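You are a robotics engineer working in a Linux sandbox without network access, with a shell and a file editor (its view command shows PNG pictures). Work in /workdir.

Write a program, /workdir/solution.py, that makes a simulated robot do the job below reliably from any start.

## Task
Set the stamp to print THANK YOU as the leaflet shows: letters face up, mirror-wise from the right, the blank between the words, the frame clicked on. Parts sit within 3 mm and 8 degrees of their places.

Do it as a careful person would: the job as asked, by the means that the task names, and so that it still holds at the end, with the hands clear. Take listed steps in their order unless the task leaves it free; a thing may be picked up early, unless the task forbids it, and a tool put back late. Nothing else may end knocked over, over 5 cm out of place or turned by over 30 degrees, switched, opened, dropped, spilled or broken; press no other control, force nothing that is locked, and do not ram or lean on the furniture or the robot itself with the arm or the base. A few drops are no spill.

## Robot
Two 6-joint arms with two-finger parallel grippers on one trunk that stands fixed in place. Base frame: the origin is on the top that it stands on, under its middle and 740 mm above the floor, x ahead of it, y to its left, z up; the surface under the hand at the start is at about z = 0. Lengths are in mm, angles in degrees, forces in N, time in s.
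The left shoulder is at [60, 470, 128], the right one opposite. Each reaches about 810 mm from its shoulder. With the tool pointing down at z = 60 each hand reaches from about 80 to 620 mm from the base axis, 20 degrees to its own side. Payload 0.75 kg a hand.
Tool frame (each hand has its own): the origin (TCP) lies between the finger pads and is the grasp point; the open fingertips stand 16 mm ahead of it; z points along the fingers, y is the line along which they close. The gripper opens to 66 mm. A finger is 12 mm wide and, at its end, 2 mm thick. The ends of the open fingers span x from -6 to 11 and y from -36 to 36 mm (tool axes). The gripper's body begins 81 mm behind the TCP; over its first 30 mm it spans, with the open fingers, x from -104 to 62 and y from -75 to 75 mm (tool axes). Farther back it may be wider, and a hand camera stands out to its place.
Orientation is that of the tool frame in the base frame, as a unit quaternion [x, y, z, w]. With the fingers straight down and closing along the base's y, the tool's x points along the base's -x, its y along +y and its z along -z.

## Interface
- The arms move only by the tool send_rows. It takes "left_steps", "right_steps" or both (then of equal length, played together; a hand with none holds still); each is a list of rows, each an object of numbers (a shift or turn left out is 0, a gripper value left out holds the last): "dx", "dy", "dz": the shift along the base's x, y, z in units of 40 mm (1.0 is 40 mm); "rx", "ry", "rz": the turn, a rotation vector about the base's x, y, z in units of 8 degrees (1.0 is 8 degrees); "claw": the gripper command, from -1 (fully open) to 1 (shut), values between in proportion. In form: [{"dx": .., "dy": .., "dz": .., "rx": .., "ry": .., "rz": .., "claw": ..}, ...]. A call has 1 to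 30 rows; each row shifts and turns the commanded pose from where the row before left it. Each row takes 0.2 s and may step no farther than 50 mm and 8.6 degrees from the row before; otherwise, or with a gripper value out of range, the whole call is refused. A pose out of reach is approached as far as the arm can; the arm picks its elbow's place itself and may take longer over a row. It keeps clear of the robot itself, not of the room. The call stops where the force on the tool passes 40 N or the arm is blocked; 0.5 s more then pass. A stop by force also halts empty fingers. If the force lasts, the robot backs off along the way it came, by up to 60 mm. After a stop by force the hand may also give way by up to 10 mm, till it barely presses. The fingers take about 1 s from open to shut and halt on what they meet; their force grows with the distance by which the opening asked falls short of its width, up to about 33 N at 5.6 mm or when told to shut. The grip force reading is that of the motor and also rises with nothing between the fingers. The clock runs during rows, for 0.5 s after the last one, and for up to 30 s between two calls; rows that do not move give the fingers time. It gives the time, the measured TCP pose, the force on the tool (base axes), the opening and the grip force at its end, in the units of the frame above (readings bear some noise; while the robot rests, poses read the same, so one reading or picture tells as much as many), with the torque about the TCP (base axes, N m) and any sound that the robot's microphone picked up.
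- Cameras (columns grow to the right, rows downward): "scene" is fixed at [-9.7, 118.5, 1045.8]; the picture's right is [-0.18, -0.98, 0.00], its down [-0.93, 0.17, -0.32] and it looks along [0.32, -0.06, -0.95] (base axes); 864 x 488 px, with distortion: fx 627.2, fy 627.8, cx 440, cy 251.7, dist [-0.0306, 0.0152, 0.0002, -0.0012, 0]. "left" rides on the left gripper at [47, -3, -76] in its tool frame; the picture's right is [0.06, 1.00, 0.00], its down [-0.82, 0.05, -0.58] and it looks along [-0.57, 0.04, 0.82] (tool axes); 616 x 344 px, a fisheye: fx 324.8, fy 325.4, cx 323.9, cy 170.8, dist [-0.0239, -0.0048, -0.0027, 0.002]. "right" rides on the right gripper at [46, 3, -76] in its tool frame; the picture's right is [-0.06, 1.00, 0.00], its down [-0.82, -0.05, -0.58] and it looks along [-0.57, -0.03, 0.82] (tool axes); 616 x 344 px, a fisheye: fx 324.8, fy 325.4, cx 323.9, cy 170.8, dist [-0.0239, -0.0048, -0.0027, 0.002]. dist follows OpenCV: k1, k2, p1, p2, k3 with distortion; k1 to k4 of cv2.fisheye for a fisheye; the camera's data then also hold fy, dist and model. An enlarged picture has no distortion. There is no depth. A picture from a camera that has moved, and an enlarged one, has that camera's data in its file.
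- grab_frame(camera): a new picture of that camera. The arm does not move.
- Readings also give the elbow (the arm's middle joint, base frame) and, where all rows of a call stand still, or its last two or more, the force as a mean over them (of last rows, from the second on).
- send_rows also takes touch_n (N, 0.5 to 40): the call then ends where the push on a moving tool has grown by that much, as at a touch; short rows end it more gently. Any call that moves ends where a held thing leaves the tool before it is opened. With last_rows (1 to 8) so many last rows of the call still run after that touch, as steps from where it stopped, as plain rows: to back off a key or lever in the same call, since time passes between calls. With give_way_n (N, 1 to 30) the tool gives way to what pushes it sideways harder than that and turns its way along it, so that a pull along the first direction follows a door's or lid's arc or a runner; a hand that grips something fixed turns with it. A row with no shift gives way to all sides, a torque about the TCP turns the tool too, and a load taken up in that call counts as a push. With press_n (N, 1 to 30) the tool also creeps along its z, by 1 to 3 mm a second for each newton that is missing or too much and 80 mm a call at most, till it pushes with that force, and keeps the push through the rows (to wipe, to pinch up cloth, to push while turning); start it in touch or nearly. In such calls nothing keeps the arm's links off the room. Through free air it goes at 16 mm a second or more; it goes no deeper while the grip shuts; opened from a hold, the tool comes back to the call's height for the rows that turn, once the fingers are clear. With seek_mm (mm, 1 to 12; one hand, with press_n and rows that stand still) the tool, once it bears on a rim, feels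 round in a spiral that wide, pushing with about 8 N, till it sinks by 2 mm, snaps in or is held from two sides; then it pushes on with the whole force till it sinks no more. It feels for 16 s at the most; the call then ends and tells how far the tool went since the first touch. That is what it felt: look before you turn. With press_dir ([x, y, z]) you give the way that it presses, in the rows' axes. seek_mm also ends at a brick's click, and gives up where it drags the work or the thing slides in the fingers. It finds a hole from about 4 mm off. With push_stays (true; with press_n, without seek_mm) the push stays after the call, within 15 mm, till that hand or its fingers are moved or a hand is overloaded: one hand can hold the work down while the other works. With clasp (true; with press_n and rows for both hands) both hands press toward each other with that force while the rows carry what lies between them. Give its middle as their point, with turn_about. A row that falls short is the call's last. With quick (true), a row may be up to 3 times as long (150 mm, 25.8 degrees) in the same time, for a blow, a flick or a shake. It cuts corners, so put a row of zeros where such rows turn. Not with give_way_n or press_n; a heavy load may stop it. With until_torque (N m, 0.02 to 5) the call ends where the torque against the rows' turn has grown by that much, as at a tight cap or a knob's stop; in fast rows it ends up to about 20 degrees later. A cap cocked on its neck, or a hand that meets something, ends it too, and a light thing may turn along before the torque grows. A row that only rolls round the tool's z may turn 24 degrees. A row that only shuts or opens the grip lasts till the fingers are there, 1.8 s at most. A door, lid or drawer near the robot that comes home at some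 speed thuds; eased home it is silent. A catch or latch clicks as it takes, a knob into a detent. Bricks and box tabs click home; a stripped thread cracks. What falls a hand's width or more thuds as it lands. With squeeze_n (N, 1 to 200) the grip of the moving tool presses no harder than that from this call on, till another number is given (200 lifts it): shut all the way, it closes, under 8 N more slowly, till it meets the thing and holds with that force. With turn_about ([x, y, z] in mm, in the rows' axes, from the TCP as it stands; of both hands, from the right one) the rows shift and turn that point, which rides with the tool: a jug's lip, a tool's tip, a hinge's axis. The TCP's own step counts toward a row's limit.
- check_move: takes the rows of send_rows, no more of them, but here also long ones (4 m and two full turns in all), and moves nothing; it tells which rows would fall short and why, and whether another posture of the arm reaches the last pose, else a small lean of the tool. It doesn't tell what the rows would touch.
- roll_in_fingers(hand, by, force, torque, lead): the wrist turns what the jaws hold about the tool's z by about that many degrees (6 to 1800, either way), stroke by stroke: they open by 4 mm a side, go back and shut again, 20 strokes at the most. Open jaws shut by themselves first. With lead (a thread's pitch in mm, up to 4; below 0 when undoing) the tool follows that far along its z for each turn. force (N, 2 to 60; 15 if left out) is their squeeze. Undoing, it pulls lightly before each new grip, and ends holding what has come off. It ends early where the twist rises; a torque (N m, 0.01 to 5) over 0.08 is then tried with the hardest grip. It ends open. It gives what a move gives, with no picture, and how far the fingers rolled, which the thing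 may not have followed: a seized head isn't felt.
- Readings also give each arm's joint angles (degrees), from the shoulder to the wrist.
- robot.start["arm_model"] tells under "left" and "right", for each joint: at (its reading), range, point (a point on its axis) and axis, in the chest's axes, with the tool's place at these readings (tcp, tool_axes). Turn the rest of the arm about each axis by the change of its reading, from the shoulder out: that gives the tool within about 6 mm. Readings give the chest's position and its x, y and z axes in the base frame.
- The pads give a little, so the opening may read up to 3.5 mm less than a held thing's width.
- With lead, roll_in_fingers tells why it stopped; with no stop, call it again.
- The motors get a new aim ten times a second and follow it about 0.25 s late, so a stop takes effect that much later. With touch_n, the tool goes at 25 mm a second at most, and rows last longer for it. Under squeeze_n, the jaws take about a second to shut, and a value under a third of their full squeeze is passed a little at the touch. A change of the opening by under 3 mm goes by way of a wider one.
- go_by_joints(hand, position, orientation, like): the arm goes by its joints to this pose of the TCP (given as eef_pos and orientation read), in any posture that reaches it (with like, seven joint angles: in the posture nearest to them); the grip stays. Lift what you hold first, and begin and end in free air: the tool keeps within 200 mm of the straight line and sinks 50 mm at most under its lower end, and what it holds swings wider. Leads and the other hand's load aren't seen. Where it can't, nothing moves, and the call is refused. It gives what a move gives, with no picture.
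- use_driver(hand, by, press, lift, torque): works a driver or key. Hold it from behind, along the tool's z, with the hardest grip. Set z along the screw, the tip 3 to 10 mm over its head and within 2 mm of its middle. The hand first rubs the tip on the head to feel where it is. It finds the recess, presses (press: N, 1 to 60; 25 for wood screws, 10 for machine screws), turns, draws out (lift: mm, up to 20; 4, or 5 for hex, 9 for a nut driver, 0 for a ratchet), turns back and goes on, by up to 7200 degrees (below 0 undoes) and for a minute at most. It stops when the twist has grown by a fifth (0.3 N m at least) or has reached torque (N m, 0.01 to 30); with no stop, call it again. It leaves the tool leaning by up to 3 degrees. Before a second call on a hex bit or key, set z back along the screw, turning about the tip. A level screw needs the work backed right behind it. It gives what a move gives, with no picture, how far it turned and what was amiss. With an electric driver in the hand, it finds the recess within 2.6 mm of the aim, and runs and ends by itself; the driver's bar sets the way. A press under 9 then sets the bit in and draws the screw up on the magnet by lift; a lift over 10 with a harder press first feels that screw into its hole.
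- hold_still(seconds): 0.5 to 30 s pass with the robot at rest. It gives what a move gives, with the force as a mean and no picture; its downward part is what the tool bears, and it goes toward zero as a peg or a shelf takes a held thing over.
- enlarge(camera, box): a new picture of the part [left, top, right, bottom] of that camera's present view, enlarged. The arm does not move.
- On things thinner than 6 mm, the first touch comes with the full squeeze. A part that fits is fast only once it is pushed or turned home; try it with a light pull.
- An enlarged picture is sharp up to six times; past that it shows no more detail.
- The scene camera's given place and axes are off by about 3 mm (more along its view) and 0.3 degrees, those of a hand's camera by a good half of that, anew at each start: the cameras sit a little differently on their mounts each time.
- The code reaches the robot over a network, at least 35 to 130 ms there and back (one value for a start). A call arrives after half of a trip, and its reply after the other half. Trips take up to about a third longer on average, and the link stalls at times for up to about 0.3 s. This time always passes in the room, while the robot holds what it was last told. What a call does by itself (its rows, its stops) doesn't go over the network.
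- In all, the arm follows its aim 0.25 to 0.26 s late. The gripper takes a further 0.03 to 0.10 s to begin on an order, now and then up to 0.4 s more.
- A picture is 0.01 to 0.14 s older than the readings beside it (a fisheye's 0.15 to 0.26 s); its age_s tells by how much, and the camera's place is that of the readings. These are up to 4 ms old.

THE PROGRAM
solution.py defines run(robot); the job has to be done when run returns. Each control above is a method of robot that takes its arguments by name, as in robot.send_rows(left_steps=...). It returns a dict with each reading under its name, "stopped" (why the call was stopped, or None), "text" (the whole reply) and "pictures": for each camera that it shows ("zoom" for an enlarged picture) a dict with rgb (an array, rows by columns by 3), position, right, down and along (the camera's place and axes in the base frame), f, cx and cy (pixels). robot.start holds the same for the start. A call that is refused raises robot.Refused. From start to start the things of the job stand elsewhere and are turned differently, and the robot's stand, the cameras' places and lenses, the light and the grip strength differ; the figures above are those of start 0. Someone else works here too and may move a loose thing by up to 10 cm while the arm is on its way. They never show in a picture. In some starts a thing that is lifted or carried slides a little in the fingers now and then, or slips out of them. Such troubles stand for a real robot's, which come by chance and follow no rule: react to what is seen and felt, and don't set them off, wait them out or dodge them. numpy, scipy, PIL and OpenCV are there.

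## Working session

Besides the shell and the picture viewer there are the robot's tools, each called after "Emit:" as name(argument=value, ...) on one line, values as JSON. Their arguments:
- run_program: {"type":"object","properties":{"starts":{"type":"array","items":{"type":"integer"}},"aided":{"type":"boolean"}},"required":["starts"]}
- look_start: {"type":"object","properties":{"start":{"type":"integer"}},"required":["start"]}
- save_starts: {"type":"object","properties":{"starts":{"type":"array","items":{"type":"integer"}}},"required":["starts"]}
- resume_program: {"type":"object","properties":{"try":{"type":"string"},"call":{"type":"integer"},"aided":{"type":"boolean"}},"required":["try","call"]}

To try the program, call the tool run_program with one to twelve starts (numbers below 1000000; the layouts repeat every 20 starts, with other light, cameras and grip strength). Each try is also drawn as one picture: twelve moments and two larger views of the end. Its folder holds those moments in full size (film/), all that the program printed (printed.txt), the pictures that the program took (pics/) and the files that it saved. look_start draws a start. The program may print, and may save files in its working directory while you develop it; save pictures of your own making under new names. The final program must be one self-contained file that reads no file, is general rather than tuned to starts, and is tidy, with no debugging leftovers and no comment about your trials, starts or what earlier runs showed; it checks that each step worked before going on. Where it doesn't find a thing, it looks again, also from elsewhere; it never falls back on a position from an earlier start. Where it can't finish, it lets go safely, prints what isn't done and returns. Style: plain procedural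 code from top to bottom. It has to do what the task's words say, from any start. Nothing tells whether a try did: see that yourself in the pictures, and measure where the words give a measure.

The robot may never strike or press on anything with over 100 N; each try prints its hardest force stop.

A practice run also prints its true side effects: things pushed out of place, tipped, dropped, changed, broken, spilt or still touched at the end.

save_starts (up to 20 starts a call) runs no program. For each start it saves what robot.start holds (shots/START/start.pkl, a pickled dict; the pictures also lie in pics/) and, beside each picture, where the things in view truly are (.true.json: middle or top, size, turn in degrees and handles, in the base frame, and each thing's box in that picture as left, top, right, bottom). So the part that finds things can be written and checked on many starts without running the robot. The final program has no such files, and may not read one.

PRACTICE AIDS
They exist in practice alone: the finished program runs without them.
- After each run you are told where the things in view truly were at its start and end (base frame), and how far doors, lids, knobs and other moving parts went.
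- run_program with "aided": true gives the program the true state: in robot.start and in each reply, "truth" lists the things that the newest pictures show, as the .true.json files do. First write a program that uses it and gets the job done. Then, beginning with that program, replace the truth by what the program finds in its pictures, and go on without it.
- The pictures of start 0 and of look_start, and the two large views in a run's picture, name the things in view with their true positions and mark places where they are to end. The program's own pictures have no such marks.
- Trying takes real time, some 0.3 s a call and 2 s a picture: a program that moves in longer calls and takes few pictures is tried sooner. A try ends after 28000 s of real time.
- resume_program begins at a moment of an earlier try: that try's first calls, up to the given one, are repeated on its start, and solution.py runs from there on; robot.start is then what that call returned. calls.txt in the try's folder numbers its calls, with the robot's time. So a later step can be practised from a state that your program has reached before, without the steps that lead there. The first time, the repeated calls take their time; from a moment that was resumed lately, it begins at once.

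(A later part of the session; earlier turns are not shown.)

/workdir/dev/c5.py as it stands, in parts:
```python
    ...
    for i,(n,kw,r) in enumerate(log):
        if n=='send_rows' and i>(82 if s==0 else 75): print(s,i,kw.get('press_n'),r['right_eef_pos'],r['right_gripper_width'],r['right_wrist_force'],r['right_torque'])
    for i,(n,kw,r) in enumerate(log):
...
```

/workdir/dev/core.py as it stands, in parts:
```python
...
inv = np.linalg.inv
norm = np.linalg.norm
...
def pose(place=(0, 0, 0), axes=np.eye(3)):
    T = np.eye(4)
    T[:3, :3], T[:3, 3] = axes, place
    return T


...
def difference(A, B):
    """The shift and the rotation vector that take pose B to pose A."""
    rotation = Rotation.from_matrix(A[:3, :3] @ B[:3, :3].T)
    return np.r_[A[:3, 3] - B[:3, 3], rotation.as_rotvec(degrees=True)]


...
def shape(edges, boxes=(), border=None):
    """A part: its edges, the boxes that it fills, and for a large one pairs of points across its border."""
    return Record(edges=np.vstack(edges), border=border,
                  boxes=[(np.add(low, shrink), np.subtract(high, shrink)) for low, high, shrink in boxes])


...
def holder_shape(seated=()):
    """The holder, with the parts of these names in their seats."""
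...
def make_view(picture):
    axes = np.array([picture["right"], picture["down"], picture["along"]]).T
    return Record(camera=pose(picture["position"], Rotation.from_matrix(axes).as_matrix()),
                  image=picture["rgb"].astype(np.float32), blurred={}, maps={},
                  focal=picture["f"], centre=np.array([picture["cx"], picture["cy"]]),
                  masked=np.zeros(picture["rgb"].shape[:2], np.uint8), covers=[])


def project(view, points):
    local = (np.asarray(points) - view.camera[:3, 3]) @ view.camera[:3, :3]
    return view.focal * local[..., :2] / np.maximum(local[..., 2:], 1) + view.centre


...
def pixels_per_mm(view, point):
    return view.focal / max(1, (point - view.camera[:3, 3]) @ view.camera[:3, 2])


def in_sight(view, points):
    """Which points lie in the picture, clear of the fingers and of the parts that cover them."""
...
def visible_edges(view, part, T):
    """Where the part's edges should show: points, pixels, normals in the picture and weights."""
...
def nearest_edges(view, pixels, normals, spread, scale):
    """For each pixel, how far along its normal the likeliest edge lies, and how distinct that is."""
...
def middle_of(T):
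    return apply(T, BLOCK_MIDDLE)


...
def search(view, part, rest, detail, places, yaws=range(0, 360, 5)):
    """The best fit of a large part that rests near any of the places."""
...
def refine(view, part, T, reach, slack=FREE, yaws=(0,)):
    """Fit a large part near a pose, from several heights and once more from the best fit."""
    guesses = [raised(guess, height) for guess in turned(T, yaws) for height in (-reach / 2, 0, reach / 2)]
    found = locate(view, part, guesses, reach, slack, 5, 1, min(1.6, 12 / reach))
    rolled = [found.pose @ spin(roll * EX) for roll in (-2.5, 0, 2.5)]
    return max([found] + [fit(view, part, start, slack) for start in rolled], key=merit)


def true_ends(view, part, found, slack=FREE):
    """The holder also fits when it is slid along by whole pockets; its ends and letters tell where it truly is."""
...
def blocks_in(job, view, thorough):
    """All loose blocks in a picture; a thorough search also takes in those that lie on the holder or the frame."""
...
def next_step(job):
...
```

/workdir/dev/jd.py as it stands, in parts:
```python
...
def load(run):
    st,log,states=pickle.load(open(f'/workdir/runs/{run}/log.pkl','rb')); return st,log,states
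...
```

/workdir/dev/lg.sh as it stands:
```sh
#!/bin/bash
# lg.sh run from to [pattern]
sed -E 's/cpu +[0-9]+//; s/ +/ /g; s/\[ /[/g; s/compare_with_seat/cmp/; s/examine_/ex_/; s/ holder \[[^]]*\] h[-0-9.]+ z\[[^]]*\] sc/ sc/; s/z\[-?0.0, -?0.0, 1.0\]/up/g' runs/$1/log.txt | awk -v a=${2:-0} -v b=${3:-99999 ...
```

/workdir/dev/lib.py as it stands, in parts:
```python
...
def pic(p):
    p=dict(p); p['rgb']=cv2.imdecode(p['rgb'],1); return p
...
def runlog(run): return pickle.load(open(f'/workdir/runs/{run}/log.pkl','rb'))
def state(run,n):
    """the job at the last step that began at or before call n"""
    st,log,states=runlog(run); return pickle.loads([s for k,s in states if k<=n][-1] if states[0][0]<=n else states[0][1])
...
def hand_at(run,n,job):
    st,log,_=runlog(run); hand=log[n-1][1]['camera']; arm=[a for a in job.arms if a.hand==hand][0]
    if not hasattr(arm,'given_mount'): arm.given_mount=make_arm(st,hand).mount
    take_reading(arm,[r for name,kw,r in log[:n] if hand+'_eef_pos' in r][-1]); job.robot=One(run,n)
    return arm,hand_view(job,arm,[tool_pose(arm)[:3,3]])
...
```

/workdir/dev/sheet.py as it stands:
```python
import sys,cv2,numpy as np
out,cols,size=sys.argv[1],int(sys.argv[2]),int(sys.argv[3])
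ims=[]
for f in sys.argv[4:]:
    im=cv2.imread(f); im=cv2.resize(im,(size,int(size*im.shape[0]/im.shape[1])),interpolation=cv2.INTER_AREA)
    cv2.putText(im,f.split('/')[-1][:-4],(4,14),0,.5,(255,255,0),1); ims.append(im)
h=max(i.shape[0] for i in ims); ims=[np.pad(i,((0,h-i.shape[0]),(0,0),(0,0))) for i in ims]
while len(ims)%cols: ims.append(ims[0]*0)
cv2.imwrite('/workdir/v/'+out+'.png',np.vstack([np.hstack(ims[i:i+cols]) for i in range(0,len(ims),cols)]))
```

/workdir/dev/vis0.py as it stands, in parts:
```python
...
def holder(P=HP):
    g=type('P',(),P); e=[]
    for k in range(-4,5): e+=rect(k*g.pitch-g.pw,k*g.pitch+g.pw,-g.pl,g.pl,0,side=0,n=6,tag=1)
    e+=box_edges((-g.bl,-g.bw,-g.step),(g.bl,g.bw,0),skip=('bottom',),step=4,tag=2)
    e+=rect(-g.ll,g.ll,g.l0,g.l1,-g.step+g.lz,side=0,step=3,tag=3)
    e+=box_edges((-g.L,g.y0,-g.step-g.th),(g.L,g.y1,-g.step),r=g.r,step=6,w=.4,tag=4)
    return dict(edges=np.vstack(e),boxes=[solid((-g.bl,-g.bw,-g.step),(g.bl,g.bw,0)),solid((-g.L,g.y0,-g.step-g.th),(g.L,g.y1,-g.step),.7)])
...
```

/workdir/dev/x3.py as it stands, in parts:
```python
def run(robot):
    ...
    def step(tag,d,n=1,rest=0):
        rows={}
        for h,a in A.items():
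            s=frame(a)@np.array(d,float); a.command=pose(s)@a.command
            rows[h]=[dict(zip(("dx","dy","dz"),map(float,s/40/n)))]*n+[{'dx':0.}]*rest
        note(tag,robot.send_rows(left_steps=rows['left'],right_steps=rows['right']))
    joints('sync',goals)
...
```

```bash
cd /workdir; R=runs/013_start38; python dev/sheet.py a 5 360 $R/o082_exam.jpg $R/o085_exam.jpg $R/o107_exam.jpg $R/o175_exam.jpg $R/o210_exam.jpg $R/o238_exam.jpg $R/o140_exam.jpg $R/o193_exam.jpg $R/o197_exam.jpg $R/o212_exam.jpg $R/o224_exam.jpg $R/o226_exam.jpg $R/o134_search.jpg $R/o172_search.jpg $R/o222_search.jpg; ls $R | grep search | head -20;  bash dev/lg.sh 013_start38 241 999 | grep -v -E 'approach|cmp|insert' | cut -c1-170 | head -30
```

```text
o134_search.jpg
o168_search.jpg
o172_search.jpg
o177_search.jpg
o208_search.jpg
o218_search.jpg
[241 661.4s ] = ex_block A [222.1 -354.2 7.2] h-133.5 z[-0.54, -0.84, 0.02] cl1.00 sc0.93 bias [-0.4 0.2 -0.2 1.9 0.9 1. ]
[244 667.2s ] = grasp True open 14.0 held [-1.4 -0. 0.4 0.1 0.1 0. ]
[244 667.2s ] set_down [240.2 -156.6 16.2] h60.0 z[0.5, 0.87, 0.0]
[250 680.6s ] move_on A [240.2 -156.6 16.2] h60.0 z[0.5, 0.87, 0.0] cl1.00 sc0.93
[250 680.6s ] = plan_move right cost 109 seat False grip [-11.1 0. 32.9] h180.0 z[0.87, 0.0, -0.5] tool [256.7 -128.1 27.3] h-120.0 z[-0.25, -0.43, -0.87] -> [246.9 -145.
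[252 692.4s ] = ex_block A [240.6 -157.9 15.5] h74.4 z[0.5, 0.87, 0.01] cl1.00 sc0.97 bias [-0.3 0.1 -0.3 1.8 1.4 1.4]
[255 698.2s ] = grasp True open 14.0 held [0.4 -0.1 -0.3 0.1 0.1 -0.1]
[255 698.2s ] set_down [250.6 -138.7 9. ] h60.0 up
[260 707.6s ] move_on A [250.6 -138.7 9. ] h60.0 up cl1.00 sc0.97
[260 707.6s ] = plan_move right cost 11 seat True grip [3. 0. 32.2] h180.0 z[0.0, 0.0, -1.0] tool [252.1 -136.1 41.2] h-120.0 z[0.0, 0.0, -1.0] -> [196. -52.7 53.3] h56.2
[262 709.2s ] = ex_block None bias [-0.3 0.1 -0.3 1.8 1.4 1.4]
[262 709.2s ] MISHAP the A is not where it was
[262 709.2s ] recover 
[265 716.0s ] survey 
[282 716.0s ] holder [217.6 -18.9 35.5] h-123.2 z[-0.1, -0.01, 0.99]
[282 716.0s ] frame frame [381.2 -19.2 23.5] h-90.0 up cl0.00 sc0.00
[282 716.0s ] None [353.4 -5.4 21.6] h-149.5 z[-0.5, 0.85, -0.19] cl0.00 sc0.77
[282 716.0s ] None [438.6 -152.1 21.6] h-149.6 z[-0.5, 0.85, -0.19] cl0.00 sc0.72
[282 716.0s ] None [378.3 -76.4 52.9] h0.1 z[-0.02, -0.03, -1.0] cl0.00 sc0.68
[282 716.0s ] None [245.8 -150.2 16.2] h-66.7 z[-0.51, -0.86, 0.0] cl0.00 sc0.92
[282 716.0s ] inspect None [245.8 -150.2 16.2] h-66.7 z[-0.51, -0.86, 0.0] cl0.00 sc0.92
[284 757.7s ] = ex_block A [244. -151.2 16.9] h-42.3 z[-0.51, -0.86, -0.0] cl1.00 sc1.06 bias [-0.3 0.3 -0.3 1.7 1.6 1. ]
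[284 757.7s ] move_on A [244. -151.2 16.9] h-42.3 z[-0.51, -0.86, -0.0] cl1.00 sc1.06
[284 757.7s ] = plan_move right cost 118 seat False grip [14.1 0. 27.7] h180.0 z[-0.87, 0.0, -0.5] tool [230. -175.1 31. ] h-120.8 z[0.25, 0.43, -0.87] -> [412.8 -236.9 4
[286 769.0s ] = ex_block A [244.2 -151.6 16.4] h-20.9 z[-0.51, -0.86, 0.0] cl1.00 sc1.17 bias [-0.3 0.3 -0.3 1.6 1.6 1. ]
[289 775.5s ] = grasp True open 14.0 held [0.1 -0.1 -0.4 0.3 -0. -0.1]
[289 775.5s ] set_down [422.8 -242.7 9. ] h150.0 up
[294 786.6s ] move_on A [422.8 -242.7 9. ] h150.0 up cl1.00 sc1.17
[294 786.6s ] = plan_move right cost 11 seat True grip [3. 0. 32.2] h180.0 z[0.0, 0.0, -1.0] tool [420.2 -241.2 41.2] h-30.0 z[0.0, 0.0, -1.0] -> [193.4 -53. 53.1] h56.8 
[296 790.2s ] = ex_block A [420.5 -242.2 8.6] h149.6 up cl1.00 sc1.22 bias [-0.4 0.3 -0.4 1.5 1.5 1. ][ WARN:0@0.093] global loadsave.cpp:275 findDecoder imread_('runs/013_start38/o222_search.jpg'): can't open/read file: check file path/integrity
Traceback (most recent call last):
  File "/workdir/dev/sheet.py", line 5, in <module>
    im=cv2.imread(f); im=cv2.resize(im,(size,int(size*im.shape[0]/im.shape[1])),interpolation=cv2.INTER_AREA)
                                                      ^^^^^^^^
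AttributeError: 'NoneType' object has no attribute 'shape'
```

View /workdir/v/a.png

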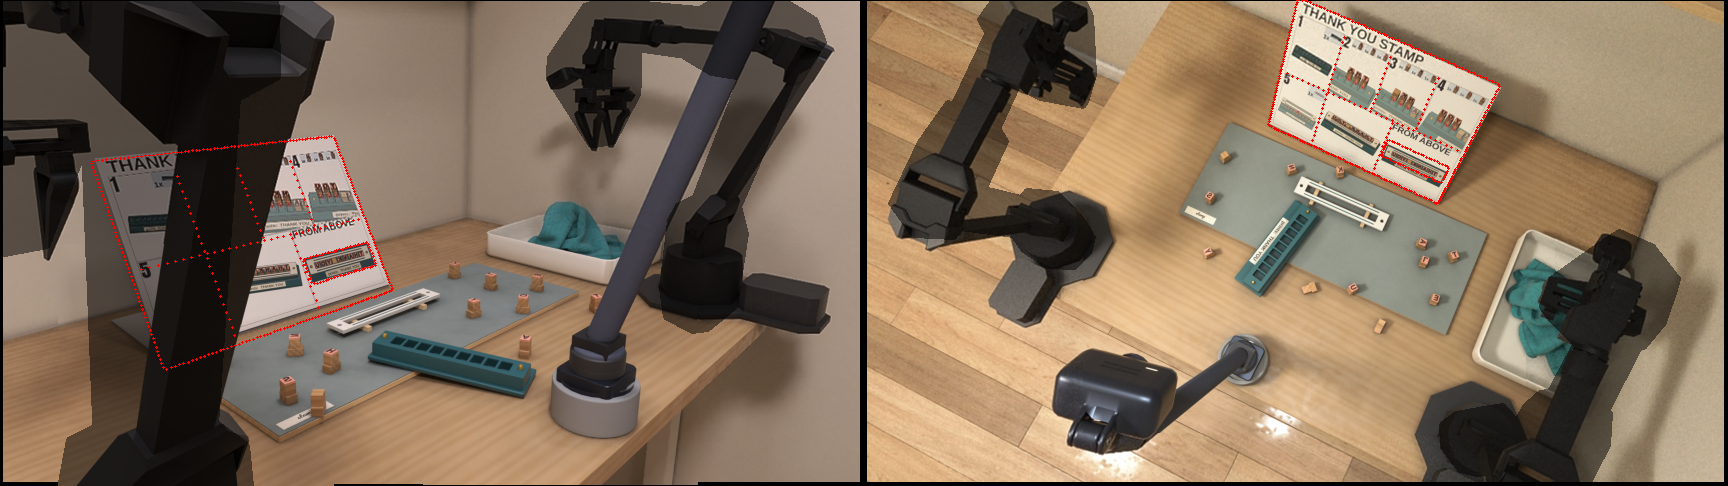

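```bash
cd /workdir; R=runs/013_start38; python dev/sheet.py a 5 360 $R/o082_exam.jpg $R/o085_exam.jpg $R/o107_exam.jpg $R/o175_exam.jpg $R/o210_exam.jpg $R/o238_exam.jpg $R/o140_exam.jpg $R/o193_exam.jpg $R/o197_exam.jpg $R/o212_exam.jpg $R/o262_exam.jpg $R/o226_exam.jpg $R/o168_search.jpg $R/o172_search.jpg $R/o218_search.jpg
```

```text
(no output)
```

View /workdir/v/a.png

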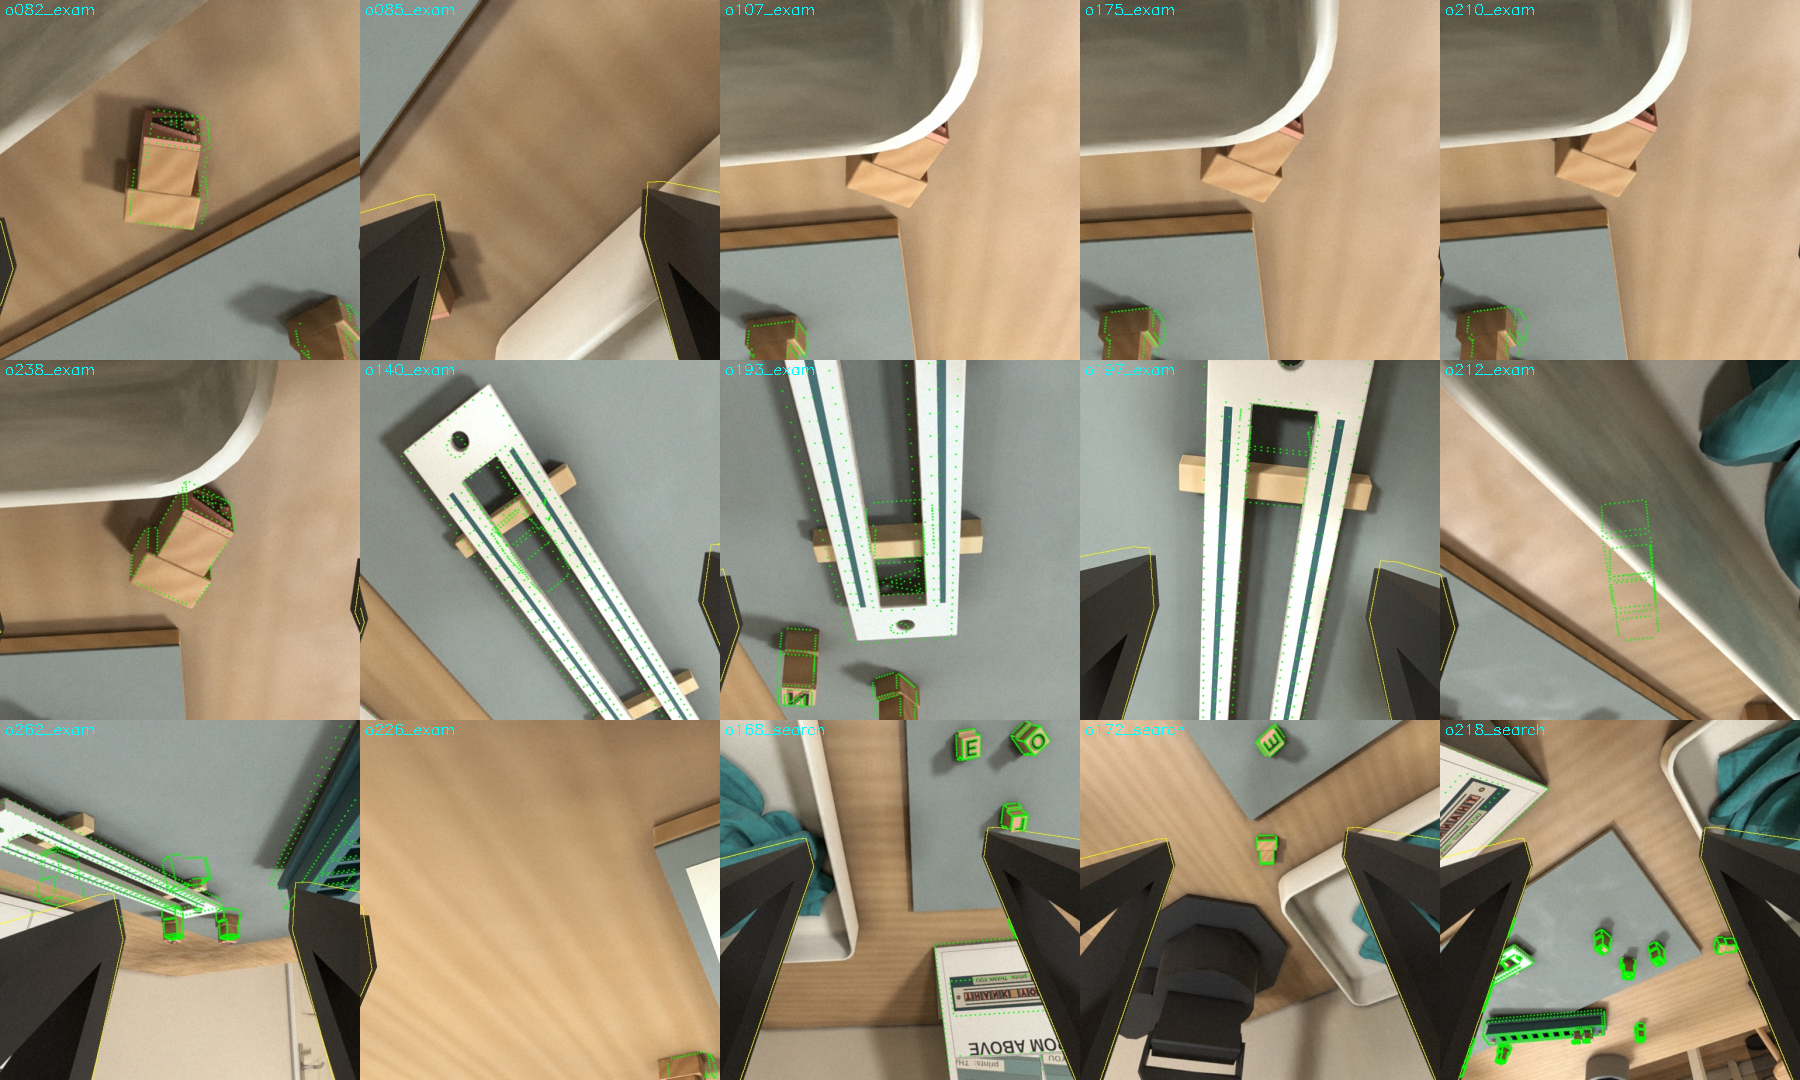

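```bash
cd /workdir/dev; export OMP_NUM_THREADS=1 OPENBLAS_NUM_THREADS=1; bash -c "cd ..; bash dev/lg.sh 013_start38 255 262"; cat > k6.py <<'E'
from lib import *
import core
np.set_printoptions(precision=1,suppress=True,linewidth=200)
run='013_start38'; st,log,states=runlog(run)
for name,kw,r in log:
    for t in r.get('truth') or []:
        if 'basket' in t['name']: bk=t
print(bk)
for n in range(256,263):
    name,kw,r=log[n-1]; print(n,name,len(kw.get('right_steps',[])),r.get('right_eef_pos'),r.get('right_joint angles'),r.get('right_gripper_width'),r.get('text','')[:100].replace('\n',' | '))
job=state(run,217); arm,v=hand_at(run,218,job)
B=blocks_in(job,v,True)
im=v.image.astype(np.uint8).copy()
for b in B:
    print(b.name,b.pose[:3,3],b.pose[:3,2],round(b.score,2),round(b.share,2),project(v,middle_of(b.pose)),pixels_per_mm(v,middle_of(b.pose)))
E
python k6.py
```

```text
[255 698.2s ] = grasp True open 14.0 held [0.4 -0.1 -0.3 0.1 0.1 -0.1]
[255 698.2s ] set_down [250.6 -138.7 9. ] h60.0 up
[256 703.1s ] = approach [-1.9 0.2 -0.6]
[258 704.1s ] = approach [-2.6 -6.4 11.3]
[260 707.6s ] move_on A [250.6 -138.7 9. ] h60.0 up cl1.00 sc0.97
[260 707.6s ] = plan_move right cost 11 seat True grip [3. 0. 32.2] h180.0 z[0.0, 0.0, -1.0] tool [252.1 -136.1 41.2] h-120.0 z[0.0, 0.0, -1.0] -> [196. -52.7 53.3] h56.2 z[0.11, 0.01, -0.99
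[261 709.2s ] = approach [-14.1 -21.7 13.4]
[262 709.2s ] = ex_block None bias [-0.3 0.1 -0.3 1.8 1.4 1.4]
[262 709.2s ] MISHAP the A is not where it was
[262 709.2s ] recover 
{'name': 'shirt basket', 'centre': [350.0, -525.0, 25.0], 'size': [300.0, 230.0, 50.0], 'yaw': -180.0, 'tilt': 0, 'foot_top_z': [0.0, 50.0]}
256 send_rows 21 [244.1, -141.6, 61.7] [60.6, -3.6, 0.0, 143.1, -2.8, -4.5, -0.3] 14.0 time_s: 703.1 | left_eef_pos: [278.8, 489.6, 254.7] | left_orientation: [0.001, 1.0, -0.003, -0.006] | lef
257 enlarge 0 None None None 2.31 times; it has an f, cx and cy of its own
258 send_rows 7 [245.1, -145.8, 58.1] [60.5, -3.5, 0.0, 143.2, 6.0, -3.3, -8.9] 14.0 time_s: 704.1 | left_eef_pos: [278.8, 489.6, 254.7] | left_orientation: [0.001, 1.0, -0.003, -0.006] | lef
259 send_rows 2 [245.3, -146.0, 57.9] [60.5, -3.5, 0.0, 143.1, 7.6, -3.2, -10.2] 26.0 time_s: 705.4 | left_eef_pos: [278.8, 489.6, 254.7] | left_orientation: [0.001, 1.0, -0.003, -0.006] | lef
260 send_rows 4 [228.3, -163.1, 108.5] [58.4, -16.8, 0.0, 146.5, -111.9, -5.4, 107.5] 26.0 time_s: 707.6 | left_eef_pos: [278.8, 489.6, 254.6] | left_orientation: [0.001, 1.0, -0.003, -0.006] | lef
261 send_rows 21 [228.5, -161.1, 112.5] [59.5, -17.3, 0.0, 146.7, -102.9, -3.5, 98.8] 40.0 time_s: 709.2 | left_eef_pos: [278.8, 489.6, 254.6] | left_orientation: [0.001, 1.0, -0.003, -0.006] | lef
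262 enlarge 0 None None None 2.27 times; it has an f, cx and cy of its own
O [ 271.8 -230.6    9. ] [ 0. -0.  1.] 1.05 1.0 [321.3 425. ] 1.1421667799397812
K [  91.7 -142.4    0. ] [-0.  0.  1.] 0.97 1.0 [341.7 534.8] 0.8759133118486744
E [ 273.4 -281.4    9. ] [ 0. -0.  1.] 0.96 1.0 [371.2 400.5] 1.1927590519244944
L [ 337.5 -231.1    9. ] [ 0. -0.  1.] 0.93 1.0 [277.7 380.2] 1.2399492246543724
Y [186.  141.4   0. ] [ 0. -0.  1.] 0.9 1.0 [106.7 572.7] 0.8058196666794435
None [ 222.8 -355.9    7.2] [-0.5 -0.8  0. ] 0.79 1.0 [488.5 385.2] 1.1530606120385003
None [214.6 234.7  12.6] [-0.5  0.9 -0.2] 0.83 0.56 [ 39.1 585.8] 0.7698239318945059
None [189.2 278.7  12.6] [-0.5  0.8 -0.2] 0.83 0.56 [ 34.1 601.7] 0.7372840738377151
None [243.8 183.3  21.6] [-0.5  0.8 -0.2] 0.82 0.49 [ 42.9 573.1] 0.8220971136657692
None [266.1 144.8  21.6] [-0.5  0.8 -0.2] 0.82 0.47 [ 48.2 556.3] 0.8574703020331036
None [342.6  13.2  21.6] [-0.5  0.8 -0.2] 0.8 0.43 [ 70.4 485.9] 1.0055809570298484
None [353.4  -5.4  21.6] [-0.5  0.8 -0.2] 0.77 0.43 [ 74.1 473.9] 1.0308018792510591
None [ 438.6 -152.1   21.6] [-0.5  0.8 -0.2] 0.72 0.39 [112.2 353.4] 1.284169324838753
blank [242.1  58.9  41.1] [-0.1  0.1  1. ] 0.75 1.0 [107.  571.4] 0.9500709229948878
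None [ 385.  -105.9   28.6] [-0.3  0.8 -0.5] 0.8 0.77 [119.9 415.2] 1.1634083438750469
None [376.  -48.5  40.5] [ 0.3 -0.7  0.6] 0.92 0.45 [ 78.6 458.1] 1.1985720723789577
```

```bash
cd /workdir; for s in 32 33 34 35 36; do echo "== $s"; for n in $(grep MISHAP runs/013_start$s/log.txt | sed -E 's/\[ *([0-9]+).*/\1/'); do bash dev/lg.sh 013_start$s $((n-5)) $n | cut -c1-170; done; done; python dev/sheet.py a 3 500 runs/013_start3[23456]/o*_mishap.jpg
```

```text
== 32
[237 419.4s ] = approach [-0.3 -0.6 1.2]
[238 419.4s ] = ex_block U [217.1 226.5 9.3] h-91.9 z[-0.01, -0.0, 1.0] cl1.00 sc1.08 bias [1.2 0.8 -1. -2. 1.4 0.1]
[239 422.4s ] = approach [-0. -0.4 0. ]
[240 423.8s ] = grasp True open 13.9 held [-0.3 -0. 0.1 0. 0.1 0.1]
[241 430.2s ] = approach [0.1 1.9 -4.3]
[242 430.2s ] MISHAP the holder is not where it was
[242 430.2s ] recover 
== 33
[148 314.7s ] = approach [0.7 -1.5 2. ]
[149 314.7s ] = ex_block blank [153.2 252.3 0.3] h164.2 up cl1.00 sc0.84 bias [0.3 0.3 -0.5 0.1 1.6 1.5]
[149 314.7s ] move_on blank [153.2 252.3 0.3] h164.2 up cl1.00 sc0.84
[149 314.7s ] = plan_move left cost 38 seat False grip [3. 0. 32.2] h180.0 z[0.0, 0.0, -1.0] tool [150.3 253. 32.5] h-15.8 z[0.0, 0.0, -1.0] -> [183.2 32.1 32.2] h120.0 z
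[150 322.6s ] = approach [-1.2 -0.1 0.8]
[151 322.6s ] = ex_block None bias [0.3 0.3 -0.5 0.1 1.6 1.5]
[151 322.6s ] MISHAP the blank is not where it was
[151 322.6s ] recover 
== 34
[244 437.2s ] = approach [0.8 0.6 0.9]
[245 437.2s ] = cmp err [-1.3 1.4 24.1 0.3 -0.3 0.4] held [-0.1 0.1 -1. 0.8 0.5 0.6] sc [0.66, 0.7, 0.7]
[246 440.3s ] = approach [-0.8 -0. -1.4]
[247 440.3s ] = cmp err [0.7 -0.3 20.5 -0. -0.2 -0.1] held [-0.1 0.1 -1. 0.8 0.5 0.6] sc [0.74, 0.77, 0.77]
[249 442.4s ] MISHAP the holder is not where it was
[249 442.4s ] recover 
== 35
[236 442.7s ] = approach [-0.1 -0.8 1.3]
[238 445.3s ] = grasp True open 38.7 held [1.5 0. -2.4 -0.3 0.2 0. ]
[240 456.0s ] = approach [-0.2 -0.2 -0.2]
[241 456.0s ] MISHAP the holder is not where it was
[241 456.0s ] recover 
== 36
[86 172.8s ] = cmp err [-0.1 -0.2 7.3 0.3 1.1 0. ] held [0.4 -0.2 -3.2 0.2 0.8 -0. ] sc [0.85, 0.78, 0.78]
[89 176.9s ] = insert True
[90 176.9s ] MISHAP the holder is not where it was
[90 176.9s ] recover 
[160 323.3s ] = approach [0.7 -0.9 0.3]
[161 323.3s ] = cmp W err [1.4 0.3 39.9 0.8 -0.8 -0.4] held [1.2 -0.2 -1.4 1.2 1.1 0.8] sc [0.81, 0.8, 0.8]
[162 326.0s ] = approach [-0.2 0.1 0. ]
[163 326.0s ] = cmp err [-0.8 0.8 17.3 0.3 -1.3 -0.1] held [2. -0.3 -2.2 1.3 2.4 0.8] sc [0.74, 0.76, 0.76]
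[165 327.7s ] MISHAP the holder is not where it was
[165 327.7s ] recover 
```

View /workdir/v/a.png

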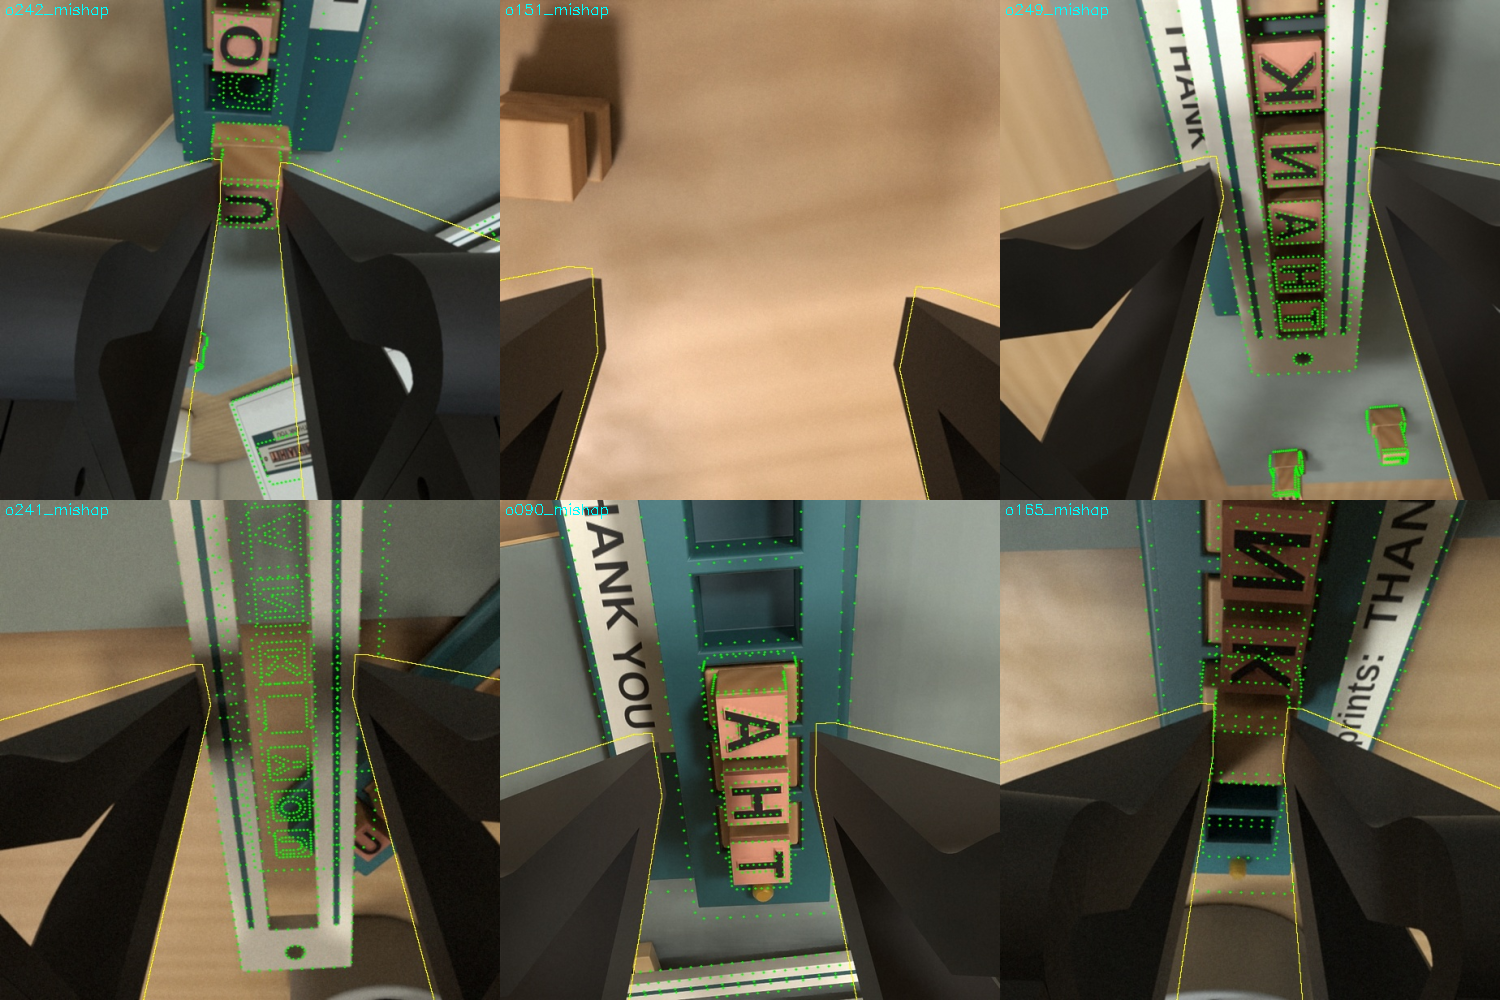

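```bash
cd /workdir/dev; export OMP_NUM_THREADS=1 OPENBLAS_NUM_THREADS=1; cat >> lib.py <<'E'
class Stop(Exception): pass
class Replayer:
    def __init__(s,run,first,last): s.start,s.log,_=runlog(run); s.n=first; s.last=last; s.Refused=Stop
    def __getattr__(s,name):
        def call(**kw):
            if s.n>=s.last: raise Stop()
            nm,k,r=s.log[s.n]; s.n+=1; assert nm==name,(nm,name,s.n)
            return dict(r,pictures={c:pic(p) for c,p in r['pictures'].items()})
        return call
def rerun(run,n,mod=None):
    """run the step that holds call n again on the recorded replies"""
    import core; mod=mod or core
    st,log,states=runlog(run); k,s=[(k,s) for k,s in states if k<n][-1]; job=pickle.loads(s)
    job.robot=Replayer(run,k,n); job.scene=make_view(st['pictures']['scene']); rerun.job=job
    try: mod.next_step(job)
    except (Stop,mod.Mishap) as e: return job,e
    return job,None
def draw(view,items,size=500):
    im=view.image.astype(np.uint8).copy(); im[view.masked>0]//=2
    im=(255*(im/255)**.7).astype(np.uint8)
    for part,T in items:
        P,px,n,w=visible_edges(view,part,T); k=in_sight(view,P); px,n=px[k],n[k]
        if not len(px): continue
        sc=pixels_per_mm(view,P[k].mean(0)); off,cl=nearest_edges(view,px,n,max(1,.15*sc),sc); fo=cl*np.exp(-.5*(off/max(1,.15*sc))**2)
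        for u,q,l in zip(px,fo,cl): cv2.circle(im,(int(u[0]*16),int(u[1]*16)),24,(0,255,0) if q>.6 else (0,0,255) if l<.6 else (255,0,0),-1,cv2.LINE_AA,4)
    return cv2.resize(im,(size,size*im.shape[0]//im.shape[1]),interpolation=cv2.INTER_AREA)
def sheet(ims,cols,name='a'):
    ims=list(ims); ims+=[ims[0]*0]*(-len(ims)%cols); cv2.imwrite(f'/workdir/v/{name}.png',np.vstack([np.hstack(ims[i:i+cols]) for i in range(0,len(ims),cols)])[:,:,::-1])
E
cat > k7.py <<'E'
from lib import *
import core
np.set_printoptions(precision=1,suppress=True,linewidth=200)
uh=core.update_holder; cases=[]
def spy(job,view,wide,*a):
    spy.last=(view,holder_shape(job.seated),job.holder.copy(),wide,a); return uh(job,view,wide,*a)
core.update_holder=spy
for run,n in (('013_start32',242),('013_start34',249),('013_start35',241),('013_start36',90),('013_start36',165)):
    job,e=rerun(run,n); v,part,T,wide,a=spy.last; cases.append((run,n,v,T,wide,a,job.seated))
pickle.dump(cases,open('hcases.pkl','wb'))
ims=[]
for run,n,v,T,wide,a,seated in cases:
    part=holder_shape(seated); sl=a[0] if a else (10,10,10,1,1,5); F=[]
    for reach,yaws in ((4,(0,)),(9,(-3,0,3)),(22,(-6,-3,0,3,6))):
        f=refine(v,part,T,reach,sl,yaws); F.append(f); print(run,n,wide,reach,'%.2f %.2f ev%.0f'%(f.score,f.share,f.evidence),difference(inv(T)@f.pose,np.eye(4)))
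    f=true_ends(v,part,max(F,key=merit),sl); print('  ends %.2f'%f.score,difference(inv(T)@f.pose,np.eye(4)))
    ims.append(draw(v,[(part,f.pose)],600))
sheet(ims,3)
E
python k7.py
```

```text
013_start32 242 True 4 0.47 0.20 ev8 [ 1.8  3.1 -1.5 -0.2 -0.  -0.1]
013_start32 242 True 9 0.51 0.19 ev11 [ 4.4  3.  -1.4 -0.2 -0.1 -0.1]
013_start32 242 True 22 0.51 0.19 ev11 [ 4.2  3.  -1.8 -0.2  0.1 -0.1]
  ends 0.51 [ 4.4  3.  -1.4 -0.2 -0.1 -0.1]
013_start34 249 False 4 0.57 0.54 ev52 [ 0.3  0.   0.2 -0.2 -0.   0.3]
013_start34 249 False 9 0.57 0.54 ev52 [ 0.3  0.   0.2 -0.2 -0.1  0.3]
013_start34 249 False 22 0.58 0.54 ev53 [ 0.3  0.   0.2 -0.1 -0.   0.2]
  ends 0.58 [ 0.3  0.   0.2 -0.1 -0.   0.2]
013_start35 241 True 4 0.20 0.48 ev-50 [ 3.9  5.   1.6  0.  -0.  -0.4]
013_start35 241 True 9 0.21 0.37 ev-40 [-1.5 -9.   6.1  0.2  0.  -3.1]
013_start35 241 True 22 0.19 0.55 ev-54 [-15.2   3.3  -8.1  -1.7  -0.4   6.3]
  ends 0.17 [79.   4.5  0.4  0.  -0.1 -0.6]
013_start36 90 False 4 0.49 0.51 ev19 [-0.8 -0.1 -0.8  0.1  0.   0.3]
013_start36 90 False 9 0.51 0.50 ev22 [ 2.2 -0.6 -3.1  0.   0.   0.6]
013_start36 90 False 22 0.48 0.50 ev17 [ 1.9 -0.1 -1.3  0.1  0.1  0.3]
  ends 0.51 [ 2.2 -0.6 -3.1  0.   0.   0.6]
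013_start36 165 False 4 0.53 0.32 ev21 [ 0.2 -1.1 -3.3  0.1 -0.6 -1.2]
013_start36 165 False 9 0.50 0.33 ev18 [-4.7 -0.9 -2.9  0.1 -0.2 -1.2]
013_start36 165 False 22 0.58 0.32 ev30 [-3.7 -1.6 -5.8 -0.8 -1.5 -1. ]
  ends 0.58 [-3.7 -1.6 -5.8 -0.8 -1.5 -1. ]
```

View /workdir/v/a.png

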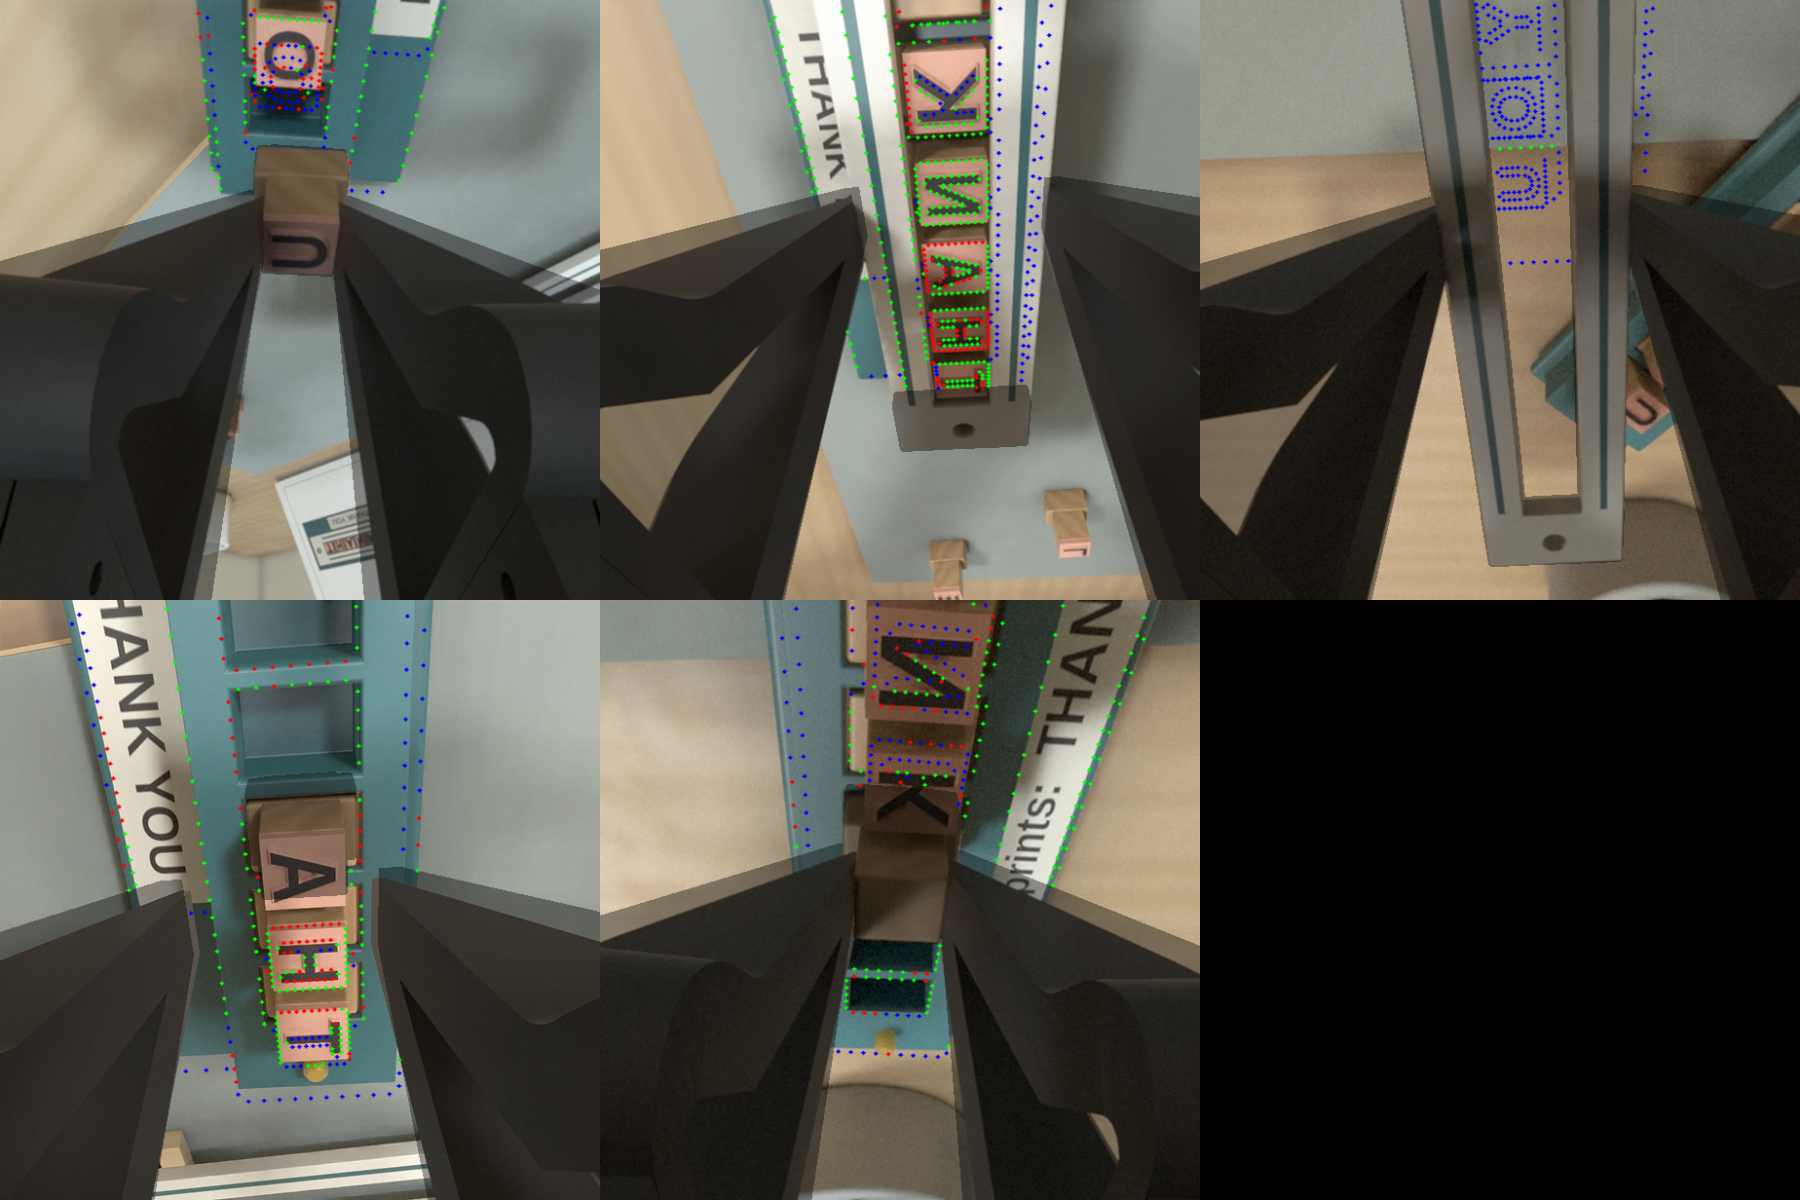

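```bash
cd /workdir/dev; export OMP_NUM_THREADS=1 OPENBLAS_NUM_THREADS=1; cat > stats.py <<'E'
import sys,re,glob,numpy as np
for f in sorted(glob.glob(f'/workdir/runs/{sys.argv[1]}_start*/log.txt')):
    L=open(f).read().split('\n'); out=[]; cur=None; g=0; hs=[]; 
    for l in L:
        if re.search(r'\] +move_on',l): name=l.split('move_on ')[1].split()[0][0]
        if '= grasp False' in l: out.append('!grasp'+name)
        if re.search(r'\] +insert $',l): cur=[0,0]
        if cur is not None and '= approach' in l: cur[0]+=1
        if cur is not None and 'compare_with_seat' in l: cur[1]+=1
        if '= insert' in l: out.append(f"{name}{cur[0]-1}/{cur[1]-1}"+('' if 'True' in l else 'FAIL')); cur=None
        if re.search(r'\] +set_down',l): out.append('>'+name)
        if re.search(r'\] +inspect',l): out.append('?')
        if re.search(r'\] +search_further',l): out.append('S')
        if 'MISHAP' in l: out.append('MISHAP'); cur=None
        if 'STOPPED' in l: out.append('STOP')
        if 'UNSEEN' in l: out.append('unseen')
        if 'HEARD' in l: out.append(l.split('heard:')[1].split()[0])
        if '= confirm_seat' in l:
            e=np.array(re.search(r'\[([^\]]*)\] seated',l).group(1).split(),float)
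            if e[2]>2 or np.hypot(*e[:2])>1.5 or np.linalg.norm(e[3:])>4: out.append(f'conf{e}')
    print(f.split('/')[3][9:],' '.join(out))
E
python stats.py 013; cat > k8.py <<'E'
"""collect update_holder / find_load inputs by replay"""
from lib import *
import core
def pack(v): return dict(png=cv2.imencode('.png',v.image.astype(np.uint8))[1],mask=cv2.imencode('.png',v.masked)[1],camera=v.camera,focal=v.focal,centre=v.centre)
uh=core.update_holder
def spy(job,view,wide,*a):
    d=dict(pack(view),run=run,n=job.robot.n,T=job.holder.copy(),wide=wide,a=a,seated=job.seated,board=job.board,res=None,load=[(x.load.name,x.load.pose) for x in job.arms if x.load]); out.append(d)
    uh(job,view,wide,*a); d['res']=job.holder.copy()
core.update_holder=spy
for run in sys.argv[1:]:
    out=[]; st,log,states=runlog(run); ends=[k for k,s in states[1:]]+[len(log)]
    for (k,s),e in zip(states,ends):
        if e-k>4 and not any(kw.get('camera')=='scene' for nm,kw,r in log[k:e]):
            try: rerun(run,e)
            except AssertionError as x: print('diverged',run,k,x)
    pickle.dump(out,open(f'hold_{run}.pkl','wb')); print(run,len(out),flush=True)
E
(python k8.py 013_start{28,30,32,34} > /tmp/a & python k8.py 013_start{36,35,33,38} > /tmp/b; wait); cat /tmp/a /tmp/b
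```

```text
28 T5/5 H1/2 A3/4 N2/3 K1/2 b3/4 Y6/7 O3/4 U1/2 f1/2 snap
29 T2/3 H2/3 conf[-2.9  0.3  7.6  0.8  2.   0.3] A2/3 N4/5 K1/2 b5/6 conf[-0.4  0.8  5.2  0.6  0.4  0.1] !graspb >N b1/2 Y7/8 O4/5 U2/3 f2/4 conf[-0.3 -0.1  2.3  0.3 -0.6  0.2] snap
30 T5/6 ? ? ? H1/2 >A A3/4 N3/3 K1/2 b5/4 Y3/3 O2/2 U7/7 f6/7 snap
31 T2/3 H4/5 A3/4 N2/3 K1/2 ? >b b2/3 Y1/2 ? >O O2/3 U3/5 f2/3 snap
32 T9/10 H14/14FAIL >H H5/6 A3/4 N3/4 K4/5 b2/3 Y1/2 O1/2 MISHAP >U U4/5 f3/4 snap
33 T1/2 H1/2 A2/3 >N N7/8 ? >K K2/3 MISHAP >b b13/19 >Y Y2/3 O2/2 U1/2 f1/2 snap
34 T2/2 ? >H H2/3 A1/2 N4/3 K3/4 b8/9 Y6/4 O8/9 U2/2 MISHAP >f f3/4 snap
35 T1/2 H8/6 A3/3 N9/10 K6/6 b1/2 Y3/4 ? >O O2/3 U2/3 MISHAP >f f1/2 conf[-0.3 -0.   2.4  0.3  0.1  0.2] snap
36 T3/3 H5/6 A1/2 MISHAP N8/8 K1/2 MISHAP >b b4/5 Y6/7 O2/3 U2/2 f4/5 snap
37 T2/2 >H H1/2 A1/2 >N N4/3 K2/3 b14/19FAIL >b b4/3 Y3/4 O1/2 U1/2 f1/2 snap
38 T3/4 H7/6 ? MISHAP ? ? ? S ? ? ? ? ? ? ? ? ? ? S ? S ? S ? ? ? ? ? ? ? ? S ? ? ? ? S ? ? ? ? ? ? ? ? >A >A MISHAP ? >A A1/2
39 T2/3 ? S H3/3 A4/5 >N N3/4 >K K1/2 ? S ? ? ? ? S ? ? ? S ? ? S ? >b b3/4FAIL >b b2/3 Y5/5 O1/2 U3/3 f2/2 snap
013_start28 58
013_start30 61
013_start32 82
013_start34 67
013_start36 67
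013_start35 63
013_start33 67
013_start38 18
```

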